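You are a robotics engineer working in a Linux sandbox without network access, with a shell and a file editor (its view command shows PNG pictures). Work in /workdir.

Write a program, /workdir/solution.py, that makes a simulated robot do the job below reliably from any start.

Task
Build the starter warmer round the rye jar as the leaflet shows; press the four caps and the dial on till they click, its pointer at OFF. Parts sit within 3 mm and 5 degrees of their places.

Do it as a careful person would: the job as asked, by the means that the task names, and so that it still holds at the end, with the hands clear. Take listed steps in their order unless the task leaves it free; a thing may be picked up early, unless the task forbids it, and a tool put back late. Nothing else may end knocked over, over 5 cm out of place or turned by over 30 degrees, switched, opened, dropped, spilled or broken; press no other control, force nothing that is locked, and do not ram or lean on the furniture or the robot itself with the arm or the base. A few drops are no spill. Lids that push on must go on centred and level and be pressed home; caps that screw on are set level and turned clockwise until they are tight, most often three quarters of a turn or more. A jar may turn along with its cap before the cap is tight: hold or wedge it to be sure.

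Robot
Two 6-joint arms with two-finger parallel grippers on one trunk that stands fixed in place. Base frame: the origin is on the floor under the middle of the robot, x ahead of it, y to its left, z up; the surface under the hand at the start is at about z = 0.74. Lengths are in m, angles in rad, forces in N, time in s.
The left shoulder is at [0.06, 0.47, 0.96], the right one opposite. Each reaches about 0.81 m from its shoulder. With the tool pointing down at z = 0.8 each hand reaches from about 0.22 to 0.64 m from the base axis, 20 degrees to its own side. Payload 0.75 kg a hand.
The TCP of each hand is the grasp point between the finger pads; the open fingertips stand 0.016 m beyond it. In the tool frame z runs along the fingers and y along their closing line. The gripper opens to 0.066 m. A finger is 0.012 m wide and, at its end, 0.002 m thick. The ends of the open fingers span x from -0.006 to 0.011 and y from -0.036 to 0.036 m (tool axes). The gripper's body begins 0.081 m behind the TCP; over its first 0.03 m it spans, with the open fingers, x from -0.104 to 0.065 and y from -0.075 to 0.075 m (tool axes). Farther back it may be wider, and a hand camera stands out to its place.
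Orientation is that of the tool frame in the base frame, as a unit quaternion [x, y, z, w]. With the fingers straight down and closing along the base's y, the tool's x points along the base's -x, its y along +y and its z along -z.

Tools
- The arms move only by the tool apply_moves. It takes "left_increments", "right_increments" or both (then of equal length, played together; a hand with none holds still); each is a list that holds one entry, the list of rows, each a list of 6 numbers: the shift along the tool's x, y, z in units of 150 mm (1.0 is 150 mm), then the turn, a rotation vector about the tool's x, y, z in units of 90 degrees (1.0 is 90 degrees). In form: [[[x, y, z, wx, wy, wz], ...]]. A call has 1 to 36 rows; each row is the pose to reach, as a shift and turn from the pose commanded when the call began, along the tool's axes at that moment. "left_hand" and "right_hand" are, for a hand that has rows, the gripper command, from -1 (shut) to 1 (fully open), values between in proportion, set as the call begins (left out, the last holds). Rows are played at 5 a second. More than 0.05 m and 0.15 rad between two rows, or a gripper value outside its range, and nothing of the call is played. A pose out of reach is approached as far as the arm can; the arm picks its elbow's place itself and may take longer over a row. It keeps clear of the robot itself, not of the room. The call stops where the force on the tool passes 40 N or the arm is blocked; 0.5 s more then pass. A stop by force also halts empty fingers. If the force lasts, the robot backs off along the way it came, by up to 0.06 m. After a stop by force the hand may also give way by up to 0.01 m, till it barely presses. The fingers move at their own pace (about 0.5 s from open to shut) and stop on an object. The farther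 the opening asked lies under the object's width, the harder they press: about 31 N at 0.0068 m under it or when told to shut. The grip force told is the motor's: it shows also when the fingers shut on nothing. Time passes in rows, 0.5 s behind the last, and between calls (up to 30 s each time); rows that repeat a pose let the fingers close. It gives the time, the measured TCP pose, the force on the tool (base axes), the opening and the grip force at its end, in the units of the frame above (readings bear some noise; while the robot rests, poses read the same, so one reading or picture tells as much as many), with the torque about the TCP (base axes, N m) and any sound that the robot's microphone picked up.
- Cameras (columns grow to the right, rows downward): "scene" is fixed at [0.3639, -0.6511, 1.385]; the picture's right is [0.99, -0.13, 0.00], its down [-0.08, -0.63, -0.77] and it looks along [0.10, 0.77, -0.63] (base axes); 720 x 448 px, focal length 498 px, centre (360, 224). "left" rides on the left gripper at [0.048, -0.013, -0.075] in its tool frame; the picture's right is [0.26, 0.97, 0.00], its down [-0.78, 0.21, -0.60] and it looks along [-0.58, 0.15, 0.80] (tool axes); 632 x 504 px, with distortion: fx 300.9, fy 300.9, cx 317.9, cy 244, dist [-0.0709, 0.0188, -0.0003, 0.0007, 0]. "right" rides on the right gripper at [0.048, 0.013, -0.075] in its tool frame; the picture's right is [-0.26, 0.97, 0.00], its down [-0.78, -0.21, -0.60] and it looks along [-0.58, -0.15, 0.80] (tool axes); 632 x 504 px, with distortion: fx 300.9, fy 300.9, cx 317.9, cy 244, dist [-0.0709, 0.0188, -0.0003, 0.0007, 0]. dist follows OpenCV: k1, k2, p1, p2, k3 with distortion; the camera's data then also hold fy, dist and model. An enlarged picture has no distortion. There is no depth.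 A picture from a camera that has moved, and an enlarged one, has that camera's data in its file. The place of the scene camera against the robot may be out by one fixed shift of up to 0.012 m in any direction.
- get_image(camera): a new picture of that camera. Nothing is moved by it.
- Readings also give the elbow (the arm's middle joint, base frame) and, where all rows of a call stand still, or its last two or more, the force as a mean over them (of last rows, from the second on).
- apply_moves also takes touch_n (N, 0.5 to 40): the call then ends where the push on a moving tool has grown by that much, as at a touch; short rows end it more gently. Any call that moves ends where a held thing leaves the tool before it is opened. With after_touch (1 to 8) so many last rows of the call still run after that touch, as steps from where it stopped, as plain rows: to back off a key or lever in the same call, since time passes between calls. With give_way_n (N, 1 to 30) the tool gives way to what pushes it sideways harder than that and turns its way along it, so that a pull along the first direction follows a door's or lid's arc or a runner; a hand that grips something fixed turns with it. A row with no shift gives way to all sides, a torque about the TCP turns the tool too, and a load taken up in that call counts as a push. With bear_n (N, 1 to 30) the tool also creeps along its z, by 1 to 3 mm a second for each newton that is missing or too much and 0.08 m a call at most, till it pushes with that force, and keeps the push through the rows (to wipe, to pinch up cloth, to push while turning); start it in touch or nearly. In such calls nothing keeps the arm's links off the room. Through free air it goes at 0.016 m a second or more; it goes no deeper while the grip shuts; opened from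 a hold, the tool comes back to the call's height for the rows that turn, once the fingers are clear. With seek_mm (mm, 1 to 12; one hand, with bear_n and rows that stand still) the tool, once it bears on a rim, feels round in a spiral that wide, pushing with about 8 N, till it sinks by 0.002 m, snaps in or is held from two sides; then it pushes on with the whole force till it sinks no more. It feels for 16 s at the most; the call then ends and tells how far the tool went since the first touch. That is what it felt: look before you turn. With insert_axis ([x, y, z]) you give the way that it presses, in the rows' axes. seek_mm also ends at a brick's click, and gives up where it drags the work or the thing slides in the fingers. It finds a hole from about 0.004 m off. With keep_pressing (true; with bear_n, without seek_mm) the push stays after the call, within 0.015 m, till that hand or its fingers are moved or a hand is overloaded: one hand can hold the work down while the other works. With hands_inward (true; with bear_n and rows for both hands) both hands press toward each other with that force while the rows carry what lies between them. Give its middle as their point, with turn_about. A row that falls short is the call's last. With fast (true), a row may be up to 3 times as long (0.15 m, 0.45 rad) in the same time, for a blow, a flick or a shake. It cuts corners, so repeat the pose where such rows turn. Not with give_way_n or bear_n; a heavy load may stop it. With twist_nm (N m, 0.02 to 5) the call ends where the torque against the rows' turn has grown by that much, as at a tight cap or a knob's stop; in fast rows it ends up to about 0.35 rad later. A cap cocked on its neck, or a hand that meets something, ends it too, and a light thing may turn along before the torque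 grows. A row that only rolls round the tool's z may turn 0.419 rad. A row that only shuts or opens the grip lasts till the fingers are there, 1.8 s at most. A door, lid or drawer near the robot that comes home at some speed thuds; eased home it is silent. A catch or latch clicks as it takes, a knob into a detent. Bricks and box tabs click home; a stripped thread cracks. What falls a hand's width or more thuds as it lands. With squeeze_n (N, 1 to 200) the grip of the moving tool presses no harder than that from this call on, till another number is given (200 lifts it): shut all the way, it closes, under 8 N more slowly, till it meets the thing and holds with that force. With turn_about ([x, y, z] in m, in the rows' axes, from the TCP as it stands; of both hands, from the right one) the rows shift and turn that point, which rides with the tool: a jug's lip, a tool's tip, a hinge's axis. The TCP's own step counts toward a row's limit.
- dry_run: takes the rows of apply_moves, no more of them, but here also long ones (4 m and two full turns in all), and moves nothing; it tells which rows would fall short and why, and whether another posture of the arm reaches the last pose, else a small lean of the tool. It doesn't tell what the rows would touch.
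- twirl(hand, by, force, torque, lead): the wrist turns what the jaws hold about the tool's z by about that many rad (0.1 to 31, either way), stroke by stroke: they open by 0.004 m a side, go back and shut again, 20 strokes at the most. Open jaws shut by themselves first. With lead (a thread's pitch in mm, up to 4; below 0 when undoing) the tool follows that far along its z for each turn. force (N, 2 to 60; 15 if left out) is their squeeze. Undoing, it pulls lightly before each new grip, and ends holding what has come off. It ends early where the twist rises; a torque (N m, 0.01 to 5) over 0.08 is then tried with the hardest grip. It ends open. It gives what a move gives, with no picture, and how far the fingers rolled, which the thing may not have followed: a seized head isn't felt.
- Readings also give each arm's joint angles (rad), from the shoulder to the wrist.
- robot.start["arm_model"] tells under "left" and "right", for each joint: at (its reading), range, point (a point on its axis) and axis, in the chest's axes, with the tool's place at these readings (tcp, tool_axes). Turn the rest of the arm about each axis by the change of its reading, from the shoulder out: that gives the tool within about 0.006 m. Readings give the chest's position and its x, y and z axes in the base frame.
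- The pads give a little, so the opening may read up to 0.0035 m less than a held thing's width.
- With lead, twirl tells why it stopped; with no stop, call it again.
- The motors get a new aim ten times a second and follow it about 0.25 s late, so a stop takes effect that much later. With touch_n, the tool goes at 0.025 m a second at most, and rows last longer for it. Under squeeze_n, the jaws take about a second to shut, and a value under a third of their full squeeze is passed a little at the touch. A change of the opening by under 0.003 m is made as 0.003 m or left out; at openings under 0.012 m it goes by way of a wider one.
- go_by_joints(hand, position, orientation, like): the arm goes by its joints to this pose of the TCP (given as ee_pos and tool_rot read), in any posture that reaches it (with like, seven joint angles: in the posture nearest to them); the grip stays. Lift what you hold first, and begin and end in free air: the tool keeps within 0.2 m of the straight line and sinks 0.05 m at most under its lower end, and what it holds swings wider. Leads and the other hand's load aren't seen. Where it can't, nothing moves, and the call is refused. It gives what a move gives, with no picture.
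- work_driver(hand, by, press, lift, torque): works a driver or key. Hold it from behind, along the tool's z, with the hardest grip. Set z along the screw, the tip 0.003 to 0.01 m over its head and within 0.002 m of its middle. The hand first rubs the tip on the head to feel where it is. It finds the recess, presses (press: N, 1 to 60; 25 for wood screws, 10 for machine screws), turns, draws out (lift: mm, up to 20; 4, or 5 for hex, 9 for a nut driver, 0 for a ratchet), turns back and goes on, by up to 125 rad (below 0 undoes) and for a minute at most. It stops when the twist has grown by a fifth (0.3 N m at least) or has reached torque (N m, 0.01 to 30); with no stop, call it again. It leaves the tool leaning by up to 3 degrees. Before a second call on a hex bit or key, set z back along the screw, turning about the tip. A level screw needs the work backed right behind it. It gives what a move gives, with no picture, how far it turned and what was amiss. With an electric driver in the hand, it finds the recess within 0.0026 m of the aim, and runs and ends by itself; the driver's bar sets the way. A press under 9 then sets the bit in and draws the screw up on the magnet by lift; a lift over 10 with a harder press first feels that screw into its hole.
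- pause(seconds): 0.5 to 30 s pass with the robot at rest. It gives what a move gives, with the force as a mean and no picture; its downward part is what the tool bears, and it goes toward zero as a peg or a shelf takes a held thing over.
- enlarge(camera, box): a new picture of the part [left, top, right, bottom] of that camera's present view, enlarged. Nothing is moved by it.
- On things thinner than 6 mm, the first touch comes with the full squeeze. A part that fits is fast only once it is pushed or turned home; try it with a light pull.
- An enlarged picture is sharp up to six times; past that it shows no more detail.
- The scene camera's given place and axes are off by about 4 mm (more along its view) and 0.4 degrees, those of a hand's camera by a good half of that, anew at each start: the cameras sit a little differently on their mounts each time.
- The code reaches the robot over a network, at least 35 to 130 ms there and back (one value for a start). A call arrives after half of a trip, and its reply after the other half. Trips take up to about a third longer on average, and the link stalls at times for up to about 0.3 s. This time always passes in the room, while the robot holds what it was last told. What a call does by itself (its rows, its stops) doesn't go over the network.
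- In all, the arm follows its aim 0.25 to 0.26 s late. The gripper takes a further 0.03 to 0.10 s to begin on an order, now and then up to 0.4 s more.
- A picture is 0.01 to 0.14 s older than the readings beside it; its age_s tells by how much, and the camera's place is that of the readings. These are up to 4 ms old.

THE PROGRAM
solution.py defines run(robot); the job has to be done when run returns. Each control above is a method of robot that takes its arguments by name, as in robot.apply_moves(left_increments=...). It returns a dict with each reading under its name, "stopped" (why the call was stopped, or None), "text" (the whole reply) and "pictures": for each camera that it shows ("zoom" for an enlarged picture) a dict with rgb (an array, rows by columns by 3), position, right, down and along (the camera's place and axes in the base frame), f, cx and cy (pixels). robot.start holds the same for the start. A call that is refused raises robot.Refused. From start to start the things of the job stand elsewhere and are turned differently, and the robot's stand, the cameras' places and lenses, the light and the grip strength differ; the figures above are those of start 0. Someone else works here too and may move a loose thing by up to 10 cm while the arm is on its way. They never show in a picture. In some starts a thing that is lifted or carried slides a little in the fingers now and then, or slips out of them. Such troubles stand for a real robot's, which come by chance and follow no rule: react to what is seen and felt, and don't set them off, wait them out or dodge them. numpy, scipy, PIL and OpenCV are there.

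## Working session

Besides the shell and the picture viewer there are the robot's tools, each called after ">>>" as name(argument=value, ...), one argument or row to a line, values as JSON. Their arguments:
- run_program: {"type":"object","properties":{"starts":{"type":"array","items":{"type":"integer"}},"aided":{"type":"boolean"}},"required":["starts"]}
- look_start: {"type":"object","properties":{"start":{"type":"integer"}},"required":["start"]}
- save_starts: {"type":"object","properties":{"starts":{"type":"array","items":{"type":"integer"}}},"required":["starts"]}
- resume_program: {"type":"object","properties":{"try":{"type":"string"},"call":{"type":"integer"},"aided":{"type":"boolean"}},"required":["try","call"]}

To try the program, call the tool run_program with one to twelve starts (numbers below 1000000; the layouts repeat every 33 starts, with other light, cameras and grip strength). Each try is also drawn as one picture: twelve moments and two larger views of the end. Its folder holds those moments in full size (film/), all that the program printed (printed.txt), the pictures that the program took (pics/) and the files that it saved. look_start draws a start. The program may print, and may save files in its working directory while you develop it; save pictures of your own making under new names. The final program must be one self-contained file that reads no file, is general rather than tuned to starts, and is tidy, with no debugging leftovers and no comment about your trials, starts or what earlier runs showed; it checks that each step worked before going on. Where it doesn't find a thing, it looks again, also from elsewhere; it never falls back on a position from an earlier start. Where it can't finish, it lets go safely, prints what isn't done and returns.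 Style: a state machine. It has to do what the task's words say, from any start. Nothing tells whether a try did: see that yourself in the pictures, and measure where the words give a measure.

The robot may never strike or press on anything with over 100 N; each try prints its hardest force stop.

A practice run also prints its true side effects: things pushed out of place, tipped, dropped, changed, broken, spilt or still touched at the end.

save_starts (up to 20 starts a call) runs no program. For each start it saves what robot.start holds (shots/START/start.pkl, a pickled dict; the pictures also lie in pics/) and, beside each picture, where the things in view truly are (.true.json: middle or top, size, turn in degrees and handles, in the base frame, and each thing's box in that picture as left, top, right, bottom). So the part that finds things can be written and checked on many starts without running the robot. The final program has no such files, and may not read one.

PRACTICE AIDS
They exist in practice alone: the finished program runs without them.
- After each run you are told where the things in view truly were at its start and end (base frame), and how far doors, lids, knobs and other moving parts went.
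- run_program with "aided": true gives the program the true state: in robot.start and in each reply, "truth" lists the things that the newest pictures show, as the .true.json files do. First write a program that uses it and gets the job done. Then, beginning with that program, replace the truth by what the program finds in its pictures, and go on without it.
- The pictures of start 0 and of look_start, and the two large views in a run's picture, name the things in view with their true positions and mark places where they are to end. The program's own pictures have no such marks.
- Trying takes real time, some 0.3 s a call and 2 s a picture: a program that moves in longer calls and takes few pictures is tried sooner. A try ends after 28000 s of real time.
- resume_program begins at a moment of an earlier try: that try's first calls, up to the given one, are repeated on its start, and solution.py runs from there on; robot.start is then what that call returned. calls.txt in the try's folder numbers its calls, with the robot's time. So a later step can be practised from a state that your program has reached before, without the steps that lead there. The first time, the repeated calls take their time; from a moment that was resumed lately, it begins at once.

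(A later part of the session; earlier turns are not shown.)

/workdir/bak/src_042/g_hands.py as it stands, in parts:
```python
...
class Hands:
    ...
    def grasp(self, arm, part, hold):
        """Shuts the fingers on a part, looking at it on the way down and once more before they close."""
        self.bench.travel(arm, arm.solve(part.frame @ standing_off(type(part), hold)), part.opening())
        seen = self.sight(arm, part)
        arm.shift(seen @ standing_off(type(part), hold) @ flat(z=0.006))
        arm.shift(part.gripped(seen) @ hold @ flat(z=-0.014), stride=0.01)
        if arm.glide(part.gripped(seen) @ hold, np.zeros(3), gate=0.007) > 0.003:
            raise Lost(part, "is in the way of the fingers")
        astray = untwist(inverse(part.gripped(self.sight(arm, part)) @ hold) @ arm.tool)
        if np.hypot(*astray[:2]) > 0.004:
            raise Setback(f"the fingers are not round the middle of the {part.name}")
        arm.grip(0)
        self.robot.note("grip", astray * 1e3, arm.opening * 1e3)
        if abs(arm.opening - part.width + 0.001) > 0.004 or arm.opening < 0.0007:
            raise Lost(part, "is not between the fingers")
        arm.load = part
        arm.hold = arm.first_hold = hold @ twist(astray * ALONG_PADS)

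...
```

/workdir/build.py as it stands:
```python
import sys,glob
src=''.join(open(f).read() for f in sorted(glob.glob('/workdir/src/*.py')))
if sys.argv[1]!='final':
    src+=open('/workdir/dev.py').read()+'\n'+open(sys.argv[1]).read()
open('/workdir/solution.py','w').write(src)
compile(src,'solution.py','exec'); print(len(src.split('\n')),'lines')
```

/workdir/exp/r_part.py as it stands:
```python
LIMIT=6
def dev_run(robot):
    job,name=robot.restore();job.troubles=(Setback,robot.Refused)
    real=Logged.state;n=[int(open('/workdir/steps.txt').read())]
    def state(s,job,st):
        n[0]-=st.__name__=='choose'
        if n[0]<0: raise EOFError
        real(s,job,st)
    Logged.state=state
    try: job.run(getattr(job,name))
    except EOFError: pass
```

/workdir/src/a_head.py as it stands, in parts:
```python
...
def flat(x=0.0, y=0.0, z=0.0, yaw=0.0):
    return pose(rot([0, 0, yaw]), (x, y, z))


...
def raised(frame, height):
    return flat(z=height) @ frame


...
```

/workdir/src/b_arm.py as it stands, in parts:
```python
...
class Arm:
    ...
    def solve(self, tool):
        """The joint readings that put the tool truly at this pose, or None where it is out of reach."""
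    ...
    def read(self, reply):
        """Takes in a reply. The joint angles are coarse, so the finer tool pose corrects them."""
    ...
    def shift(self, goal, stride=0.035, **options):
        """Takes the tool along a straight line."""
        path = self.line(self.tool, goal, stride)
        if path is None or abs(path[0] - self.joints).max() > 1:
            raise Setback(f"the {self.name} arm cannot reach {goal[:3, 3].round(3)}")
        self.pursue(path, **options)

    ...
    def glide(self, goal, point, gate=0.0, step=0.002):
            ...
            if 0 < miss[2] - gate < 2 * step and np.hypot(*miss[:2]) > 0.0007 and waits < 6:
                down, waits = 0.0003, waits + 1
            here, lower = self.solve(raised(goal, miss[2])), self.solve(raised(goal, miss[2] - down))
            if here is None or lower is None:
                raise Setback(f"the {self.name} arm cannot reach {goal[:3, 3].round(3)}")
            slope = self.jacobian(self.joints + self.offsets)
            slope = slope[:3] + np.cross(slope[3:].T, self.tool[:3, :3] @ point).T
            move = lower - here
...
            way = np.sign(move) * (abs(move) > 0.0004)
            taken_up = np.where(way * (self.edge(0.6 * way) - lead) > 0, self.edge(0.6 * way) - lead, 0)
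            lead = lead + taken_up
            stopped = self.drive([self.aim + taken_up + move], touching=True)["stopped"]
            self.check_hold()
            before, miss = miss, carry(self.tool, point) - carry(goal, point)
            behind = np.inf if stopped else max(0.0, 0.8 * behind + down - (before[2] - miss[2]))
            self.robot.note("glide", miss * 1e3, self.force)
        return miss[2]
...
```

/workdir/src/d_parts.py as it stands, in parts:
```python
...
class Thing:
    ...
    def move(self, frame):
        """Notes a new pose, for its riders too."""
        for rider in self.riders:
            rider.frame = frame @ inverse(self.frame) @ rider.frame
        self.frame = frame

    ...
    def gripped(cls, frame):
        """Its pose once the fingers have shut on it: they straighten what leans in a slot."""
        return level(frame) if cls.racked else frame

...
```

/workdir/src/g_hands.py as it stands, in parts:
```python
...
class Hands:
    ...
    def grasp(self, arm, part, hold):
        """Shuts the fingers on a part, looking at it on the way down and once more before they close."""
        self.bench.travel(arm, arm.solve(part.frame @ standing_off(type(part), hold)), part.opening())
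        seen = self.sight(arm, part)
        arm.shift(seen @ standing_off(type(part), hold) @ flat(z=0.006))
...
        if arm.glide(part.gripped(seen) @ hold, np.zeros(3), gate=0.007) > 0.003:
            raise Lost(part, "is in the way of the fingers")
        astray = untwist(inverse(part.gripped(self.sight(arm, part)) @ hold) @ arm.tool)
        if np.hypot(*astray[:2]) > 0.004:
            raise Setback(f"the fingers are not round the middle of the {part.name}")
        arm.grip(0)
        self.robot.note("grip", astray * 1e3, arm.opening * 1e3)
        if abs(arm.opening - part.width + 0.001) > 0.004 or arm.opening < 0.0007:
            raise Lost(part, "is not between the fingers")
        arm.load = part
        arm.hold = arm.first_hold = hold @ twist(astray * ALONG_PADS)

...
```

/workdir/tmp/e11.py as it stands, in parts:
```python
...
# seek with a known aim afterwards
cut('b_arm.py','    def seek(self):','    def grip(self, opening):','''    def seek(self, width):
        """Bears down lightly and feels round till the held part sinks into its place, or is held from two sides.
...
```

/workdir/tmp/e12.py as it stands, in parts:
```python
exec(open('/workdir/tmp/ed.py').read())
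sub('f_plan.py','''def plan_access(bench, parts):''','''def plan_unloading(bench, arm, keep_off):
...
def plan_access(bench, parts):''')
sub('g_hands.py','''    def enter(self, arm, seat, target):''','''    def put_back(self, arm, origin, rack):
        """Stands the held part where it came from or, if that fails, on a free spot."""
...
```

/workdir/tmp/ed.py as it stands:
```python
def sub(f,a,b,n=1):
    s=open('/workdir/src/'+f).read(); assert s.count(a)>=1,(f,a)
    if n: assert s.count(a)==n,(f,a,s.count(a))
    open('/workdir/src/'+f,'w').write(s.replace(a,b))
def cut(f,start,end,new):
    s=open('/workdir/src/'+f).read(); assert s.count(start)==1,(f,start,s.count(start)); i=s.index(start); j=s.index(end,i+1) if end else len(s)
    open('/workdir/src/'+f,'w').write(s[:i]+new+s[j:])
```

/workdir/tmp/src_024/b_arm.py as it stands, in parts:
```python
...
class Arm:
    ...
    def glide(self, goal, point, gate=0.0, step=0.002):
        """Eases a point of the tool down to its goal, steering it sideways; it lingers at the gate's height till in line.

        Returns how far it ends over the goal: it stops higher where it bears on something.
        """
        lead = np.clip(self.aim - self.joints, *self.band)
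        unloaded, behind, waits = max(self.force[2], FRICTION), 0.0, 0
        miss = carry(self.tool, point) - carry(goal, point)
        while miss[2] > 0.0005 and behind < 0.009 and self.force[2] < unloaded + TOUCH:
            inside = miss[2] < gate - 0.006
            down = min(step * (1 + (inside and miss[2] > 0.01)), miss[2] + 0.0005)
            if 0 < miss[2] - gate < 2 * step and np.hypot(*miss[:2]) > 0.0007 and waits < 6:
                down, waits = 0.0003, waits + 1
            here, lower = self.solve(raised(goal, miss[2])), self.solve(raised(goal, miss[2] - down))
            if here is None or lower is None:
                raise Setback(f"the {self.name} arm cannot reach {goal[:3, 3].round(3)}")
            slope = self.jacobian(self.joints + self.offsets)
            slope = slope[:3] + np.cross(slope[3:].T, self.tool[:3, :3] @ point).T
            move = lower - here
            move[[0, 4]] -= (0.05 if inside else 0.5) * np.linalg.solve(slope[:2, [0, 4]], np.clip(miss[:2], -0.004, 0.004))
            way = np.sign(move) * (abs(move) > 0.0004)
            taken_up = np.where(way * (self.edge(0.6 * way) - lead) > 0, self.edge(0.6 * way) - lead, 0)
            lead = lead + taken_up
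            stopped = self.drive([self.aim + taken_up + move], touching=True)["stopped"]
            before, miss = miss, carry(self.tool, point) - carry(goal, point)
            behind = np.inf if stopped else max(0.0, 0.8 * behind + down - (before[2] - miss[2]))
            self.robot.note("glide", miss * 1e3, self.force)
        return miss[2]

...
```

>>> resume_program(
  try="043_start31",
  call=505,
)

```text
start 31: the program ran to its end; ended at 777 s after 32 calls; force stops 0; side effects: none; picture: runs/045_start31/film.png
truly, at the start (base frame, m): warmer base middle [0.611, 0.053, 0.762], turned 3.0 degrees; heat plate middle [0.327, 0.236, 0.746], turned 145.0 degrees; rye starter jar middle [0.49, -0.303, 0.778], turned -61.0 degrees; corner post middle [0.507, 0.346, 0.813], turned -90.0 degrees; warmer pane middle [0.499, 0.227, 0.794], turned -84.0 degrees; corner post middle [0.557, 0.346, 0.813], turned -90.0 degrees; warmer pane middle [0.544, 0.232, 0.794], turned -84.0 degrees; corner post middle [0.607, 0.346, 0.813], turned -90.0 degrees; warmer pane middle [0.588, 0.236, 0.794], turned -84.0 degrees; corner post middle [0.657, 0.347, 0.813], turned -90.0 degrees; warmer pane middle [0.633, 0.241, 0.794], turned -84.0 degrees; top frame middle [0.445, -0.038, 0.744], turned -179.0 degrees; warmer lid middle [0.653, -0.193, 0.755], turned -92.0 degrees; post cap middle [0.291, 0.027, 0.746], turned -133.0 degrees; post cap middle [0.342, -0.018, 0.746], turned -80.0 degrees; post cap middle [0.324, -0.064, 0.746], turned -153.0 degrees
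truly, at the end (base frame, m): warmer base middle [0.336, 0.011, 0.762], turned -4.0 degrees; heat plate middle [0.327, 0.236, 0.746], turned 145.0 degrees; rye starter jar middle [0.49, -0.303, 0.778], turned -61.0 degrees; corner post middle [0.507, 0.346, 0.813], turned -90.0 degrees; warmer pane middle [0.467, 0.216, 0.794], turned -77.0 degrees; corner post middle [0.557, 0.346, 0.813], turned -90.0 degrees; warmer pane middle [0.512, 0.226, 0.794], turned -77.0 degrees; corner post middle [0.607, 0.346, 0.813], turned -90.0 degrees; warmer pane middle [0.556, 0.236, 0.794], turned -77.0 degrees; corner post middle [0.657, 0.347, 0.813], turned -90.0 degrees; warmer pane middle [0.6, 0.246, 0.794], turned -77.0 degrees; top frame middle [0.38, -0.228, 0.744], turned 136.0 degrees; warmer lid middle [0.653, -0.193, 0.755], turned -92.0 degrees; post cap middle [0.47, -0.153, 0.746], turned -103.0 degrees; post cap middle [0.434, -0.36, 0.746], turned -110.0 degrees; post cap middle [0.294, -0.16, 0.746], turned 176.0 degrees
@505 736s recover
   base [-0.3  0.2  0.4 -0.5  0.3  0.5] 0.94 96 0
   check [  1.1   0.1   2.9   0.9   0.  199.8] 0.99 93
@510 746s choose
reseat dial right tilt -0 cost 0.0 [ 0.368 -0.05 ] -> [ 0.368 -0.051] -11
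   sight dial [-1.7  0.3 -1.  -1.3 -0.3  1.8] 0.95 89
   glide -0.4,0.2,12/2 -0.9,-0.2,10/1 -1.1,-0.9,9/1 -1.4,-0.9,8/2 0.0,-0.2,7/2 0.5,-0.2,6/1 0.3,-0.8,5/2 0.2,-0.7,5/2 0.1,-0.7,5/1 0.5,-0.0,3/2 0.7,0.3,3/2 0.0,0.6,0/2
   sight dial [-0.  -0.3 -0.3 -1.3 -0.   1.9] 0.95 89
   grip [-0.5  0.4 -0.7 -0.4 -9.1  2.1] 25.6
   bear 10 [ 3.9  4.7 12.9] [ 0.1 -0.3 -0.1]
   bear 15 [ 7.5  9.1 19. ] [ 0.1 -0.3 -0.3]
   [533 773.9s] heard: snap
   base [ 0.3 -0.4 -0.3 -1.3  0.7 -4. ] 0.89 102 0
   check [-0.7  0.6  0.5  1.   0.  45.2] 0.96 90
```

```bash
cd /workdir; echo /workdir/runs/042_start25/ck_443.pkl > resume.txt; echo 2 > steps.txt; python3 build.py exp/r_part.py
```

```text
2521 lines
```

>>> resume_program(
  try="042_start25",
  call=443,
)

```text
start 25: the program ran to its end; ended at 650 s after 40 calls; force stops 0; side effects: none; picture: runs/046_start25/film.png
truly, at the start (base frame, m): warmer base middle [0.453, 0.069, 0.762], turned -91.0 degrees; heat plate middle [0.355, 0.235, 0.746], turned 158.0 degrees; rye starter jar middle [0.644, 0.017, 0.778], turned -13.0 degrees; corner post middle [0.439, 0.321, 0.813], turned -79.0 degrees; warmer pane middle [0.48, 0.215, 0.794], turned -92.0 degrees; corner post middle [0.488, 0.331, 0.813], turned -79.0 degrees; warmer pane middle [0.525, 0.214, 0.794], turned -92.0 degrees; corner post middle [0.538, 0.34, 0.813], turned -79.0 degrees; warmer pane middle [0.57, 0.212, 0.794], turned -92.0 degrees; corner post middle [0.587, 0.35, 0.813], turned -79.0 degrees; warmer pane middle [0.615, 0.211, 0.794], turned -92.0 degrees; top frame middle [0.425, -0.098, 0.744], turned -73.0 degrees; warmer lid middle [0.47, -0.248, 0.755], turned -85.0 degrees; post cap middle [0.289, 0.0, 0.746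], turned 97.0 degrees; post cap middle [0.301, -0.051, 0.746], turned 44.0 degrees; post cap middle [0.309, -0.094, 0.746], turned -60.0 degrees
truly, at the end (base frame, m): warmer base middle [0.335, 0.072, 0.762], turned -177.0 degrees; heat plate middle [0.337, 0.043, 0.779], turned 115.0 degrees; rye starter jar middle [0.644, 0.017, 0.778], turned -13.0 degrees; corner post middle [0.439, 0.321, 0.813], turned -79.0 degrees; warmer pane middle [0.451, 0.225, 0.794], turned -82.0 degrees; corner post middle [0.488, 0.331, 0.813], turned -79.0 degrees; warmer pane middle [0.496, 0.229, 0.794], turned -83.0 degrees; corner post middle [0.538, 0.34, 0.813], turned -79.0 degrees; warmer pane middle [0.541, 0.235, 0.794], turned -83.0 degrees; corner post middle [0.587, 0.35, 0.813], turned -79.0 degrees; warmer pane middle [0.586, 0.24, 0.794], turned -83.0 degrees; top frame middle [0.336, -0.249, 0.744], turned -13.0 degrees; warmer lid middle [0.462, -0.32, 0.755], turned -81.0 degrees; post cap middle [0.437, -0.154, 0.746], turned 143.0 degrees; post cap middle [0.497, -0.149, 0.746], turned 14.0 degrees; post cap middle [0.309, -0.094, 0.746], turned -60.0 degrees
@443 596s recover
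@451 605s arrange
@451 605s choose
pick jar left tilt 50 cost 8.0 [0.648 0.013] -> [ 0.36  -0.072] -90
   sight jar [ 0.7  0.5  0.2 -1.2 -1.8  8.5] 1.0 56
Setback: the jar is in the way of the fingers.
@460 618s recover
@468 628s arrange
@468 628s choose
pick jar left tilt 50 cost 8.0 [0.648 0.013] -> [ 0.36  -0.072] -75
   glide -6.1,3.2,12/1 -5.2,3.0,10/3 -2.5,1.0,14/2 -1.0,1.4,14/2 0.8,-0.5,15/1
   sight jar [ 0.1  0.   0.4 -1.1 -1.5  9.2] 1.0 56
Setback: the jar is in the way of the fingers.
@475 640s recover
@483 650s arrange
```

```bash
cd /workdir; python3 - <<'E'
exec(open('/workdir/tmp/ed.py').read())
sub('g_hands.py','arm.shift(part.gripped(seen) @ hold @ flat(z=-0.014), stride=0.01)','arm.shift(raised(part.gripped(seen) @ hold, 0.013), stride=0.01)')
sub('b_arm.py','''            move[[0, 4]] -= (0.05 if inside else 0.5) * np.linalg.solve(slope[:2, [0, 4]], np.clip(miss[:2], -0.004, 0.004))
''','''            steering = (0.05 if inside else 0.5) * np.linalg.solve(slope[:2, [0, 4]], np.clip(-miss[:2], -0.004, 0.004))
            move[[0, 4]] += steering
            down -= max(slope[2, [0, 4]] @ steering, 0.0)
''')
E
python3 build.py exp/r_part.py
```

```text
2523 lines
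```

>>> resume_program(
  try="042_start25",
  call=443,
)

```text
start 25: the program ran to its end; ended at 816 s after 174 calls; force stops 0; side effects: none; picture: runs/047_start25/film.png
truly, at the start (base frame, m): warmer base middle [0.453, 0.069, 0.762], turned -91.0 degrees; heat plate middle [0.355, 0.235, 0.746], turned 158.0 degrees; rye starter jar middle [0.644, 0.017, 0.778], turned -13.0 degrees; corner post middle [0.439, 0.321, 0.813], turned -79.0 degrees; warmer pane middle [0.48, 0.215, 0.794], turned -92.0 degrees; corner post middle [0.488, 0.331, 0.813], turned -79.0 degrees; warmer pane middle [0.525, 0.214, 0.794], turned -92.0 degrees; corner post middle [0.538, 0.34, 0.813], turned -79.0 degrees; warmer pane middle [0.57, 0.212, 0.794], turned -92.0 degrees; corner post middle [0.587, 0.35, 0.813], turned -79.0 degrees; warmer pane middle [0.615, 0.211, 0.794], turned -92.0 degrees; top frame middle [0.425, -0.098, 0.744], turned -73.0 degrees; warmer lid middle [0.47, -0.248, 0.755], turned -85.0 degrees; post cap middle [0.289, 0.0, 0.746], turned 97.0 degrees; post cap middle [0.301, -0.051, 0.746], turned 44.0 degrees; post cap middle [0.309, -0.094, 0.746], turned -60.0 degrees
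truly, at the end (base frame, m): warmer base middle [0.335, 0.072, 0.762], turned -177.0 degrees; heat plate middle [0.337, 0.043, 0.779], turned 115.0 degrees; rye starter jar middle [0.37, -0.075, 0.778], turned -101.0 degrees; corner post middle [0.439, 0.321, 0.813], turned -79.0 degrees; warmer pane middle [0.451, 0.225, 0.794], turned -82.0 degrees; corner post middle [0.488, 0.331, 0.813], turned -79.0 degrees; warmer pane middle [0.496, 0.229, 0.794], turned -83.0 degrees; corner post middle [0.538, 0.34, 0.813], turned -79.0 degrees; warmer pane middle [0.541, 0.235, 0.794], turned -83.0 degrees; corner post middle [0.587, 0.35, 0.813], turned -79.0 degrees; warmer pane middle [0.586, 0.24, 0.794], turned -83.0 degrees; top frame middle [0.336, -0.249, 0.744], turned -13.0 degrees; warmer lid middle [0.462, -0.32, 0.755], turned -81.0 degrees; post cap middle [0.437, -0.154, 0.746], turned 143.0 degrees; post cap middle [0.497, -0.149, 0.746], turned 14.0 degrees; post cap middle [0.37, -0.149, 0.746], turned -60.0 degrees
ght jar [ 0.5  0.3  0.1 -0.7 -1.2  9.9] 0.98 55
   glide 0.3,-0.7,11/2 0.7,-0.2,10/2 0.7,-0.2,10/2 0.7,1.2,8/1 0.5,0.3,8/2 0.6,0.3,8/2 0.6,0.3,8/2 -0.5,-0.3,5/2 0.1,-0.7,6/0 -0.2,-0.2,3/3 0.3,-0.5,3/2 1.0,-1.1,4/2 -0.2,-0.5,1/1 0.2,0.7,-1/2
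   sight jar [-0.3 -0.   0.6 -1.4 -0.9 -8.5] 1.0 56
   grip [  1.    0.7   0.9 -14.6  12.1 -10.2] 51.8
   hold [  0.1  -0.5   0.    2.  -16.9  -7.9] 0.93 37
@509 668s choose
pick jar right tilt 10 cost 0.5 [ 0.36  -0.072] -> [0.34  0.041] 19
   glide 1.1,-0.5,4/-0 1.2,-0.9,4/-0 0.9,-0.9,4/-1 0.7,-0.9,3/-1 -0.2,-0.2,3/-1 -0.5,-0.2,2/0 -0.4,-0.1,1/0 0.9,-0.6,-3/-1 0.7,-1.1,7/0 0.7,-1.0,7/0 1.0,-0.5,7/0 1.0,-0.5,7/0 -1.3,0.9,5/0 -1.2,1.5,4/-0 -0.5,1.2,4/-0 -0.9,1.0,2/1 0.6,-0.4,2/3 0.6,-0.5,2/1 0.5,-0.8,2/1 0.5,-0.9,2/3 0.2,-1.4,2/2 0.2,-1.5,2/2 0.2,-1.6,2/2 0.1,-1.6,2/3 0.1,-1.6,2/2 0.1,-1.5,2/3 -0.0,-0.9,2/6 -0.4,0.0,2/5 -0.4,0.0,2/7 -0.4,-0.2,2/7 -0.4,-0.4,2/9
   sight jar [-0.5  1.8 -0.1 -0.1 -0.3 -0.8] 0.94 51
   glide -0.1,0.4,11/2 -0.3,0.4,9/1 -0.3,0.4,8/2 -0.4,0.1,8/3 -0.7,-0.8,5/1 -0.8,-0.9,4/1 0.8,0.3,4/2 0.7,0.2,1/2 -0.1,-0.1,-1/2
   sight jar [ 0.1  0.2 -0.1  0.3  0.  -7. ] 0.93 52
   grip [  0.3   0.2   0.8  -3.4  -2.3 -13.5] 52.5
   [528 693.5s] stopped in row 7 (right hand): the held thing left the tool; the commanded pose is now the measured one
Setback: the right arm was stopped: stopped in row 7 (right hand): the held thing left the tool; the commanded pose is now the measured one.
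@528 694s recover
   base [-0.1  0.1 -0.1  0.2 -0.1  0.1] 0.91 96 0
   check [-0.7  1.7  0.   0.2  0.   0. ] 0.0 0
Setback: the jar is not in its place.
@531 695s recover
   base [ 0.4  0.3 -0.1 -0.1  0.1 -0.8] 0.73 76 0
   check [-0.4  1.6  0.1  0.2  0.   0. ] 0.0 0
   base [-0.4 -0.2 -0.1  0.2  0.1  0.4] 0.98 147 0
   check [-0.7  1.7  0.   0.2  0.   0. ] 0.0 0
   base [-0.1  0.1  0.  -0.2  0.   1.7] 0.78 113 0
   check [-1.2  2.9 -0.6  0.2  0.   0. ] 0.0 0
   base [-0.2 -0.1 -0.2  0.4  0.4 -2.4] 0.95 147 0
   check [-0.7  1.7  0.   0.6  0.   0. ] 0.0 0
@575 772s arrange
pick cap right tilt -0 cost 0.7 [ 0.311 -0.096] -> [ 0.372 -0.152] 0
   sight cap [ 0.2 -0.1 -1.6  0.3 -0.5  3.1] 0.95 57
   glide 0.1,-0.6,11/1 0.5,0.0,10/5 0.3,-0.2,9/3 0.6,0.4,7/4 1.0,1.1,8/4 0.9,1.1,7/2 0.2,0.1,7/1 -0.2,0.8,6/2 -0.3,0.9,6/3 -0.3,1.5,5/3 -0.7,0.8,4/1 -1.4,-0.6,1/2 -1.4,-1.0,-1/2
   sight cap [ 0.1  0.  -1.7  0.3 -0.1  3.8] 0.85 51
   grip [ 1.8  0.3  0.4  0.4 10.8  9.6] 16.8
   hold [ 0.1 -0.2 -0.1  0.4  0.4 -0.1] 1.0 11
@617 816s arrange
```

```bash
cd /workdir && ls && wc -l src/*.py && cat build.py
```

```text
bak
build.py
dev.py
exp
lab.py
mont.py
pics
plot.py
resume.txt
runs
shots
solution.py
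src
start0
steps.txt
tmp
tools.py
   203 src/a_head.py
   296 src/b_arm.py
   311 src/c_view.py
   390 src/d_parts.py
   336 src/e_bench.py
   355 src/f_plan.py
   279 src/g_hands.py
   268 src/h_job.py
  2438 total
import sys,glob
src=''.join(open(f).read() for f in sorted(glob.glob('/workdir/src/*.py')))
if sys.argv[1]!='final':
    src+=open('/workdir/dev.py').read()+'\n'+open(sys.argv[1]).read()
open('/workdir/solution.py','w').write(src)
compile(src,'solution.py','exec'); print(len(src.split('\n')),'lines')
```

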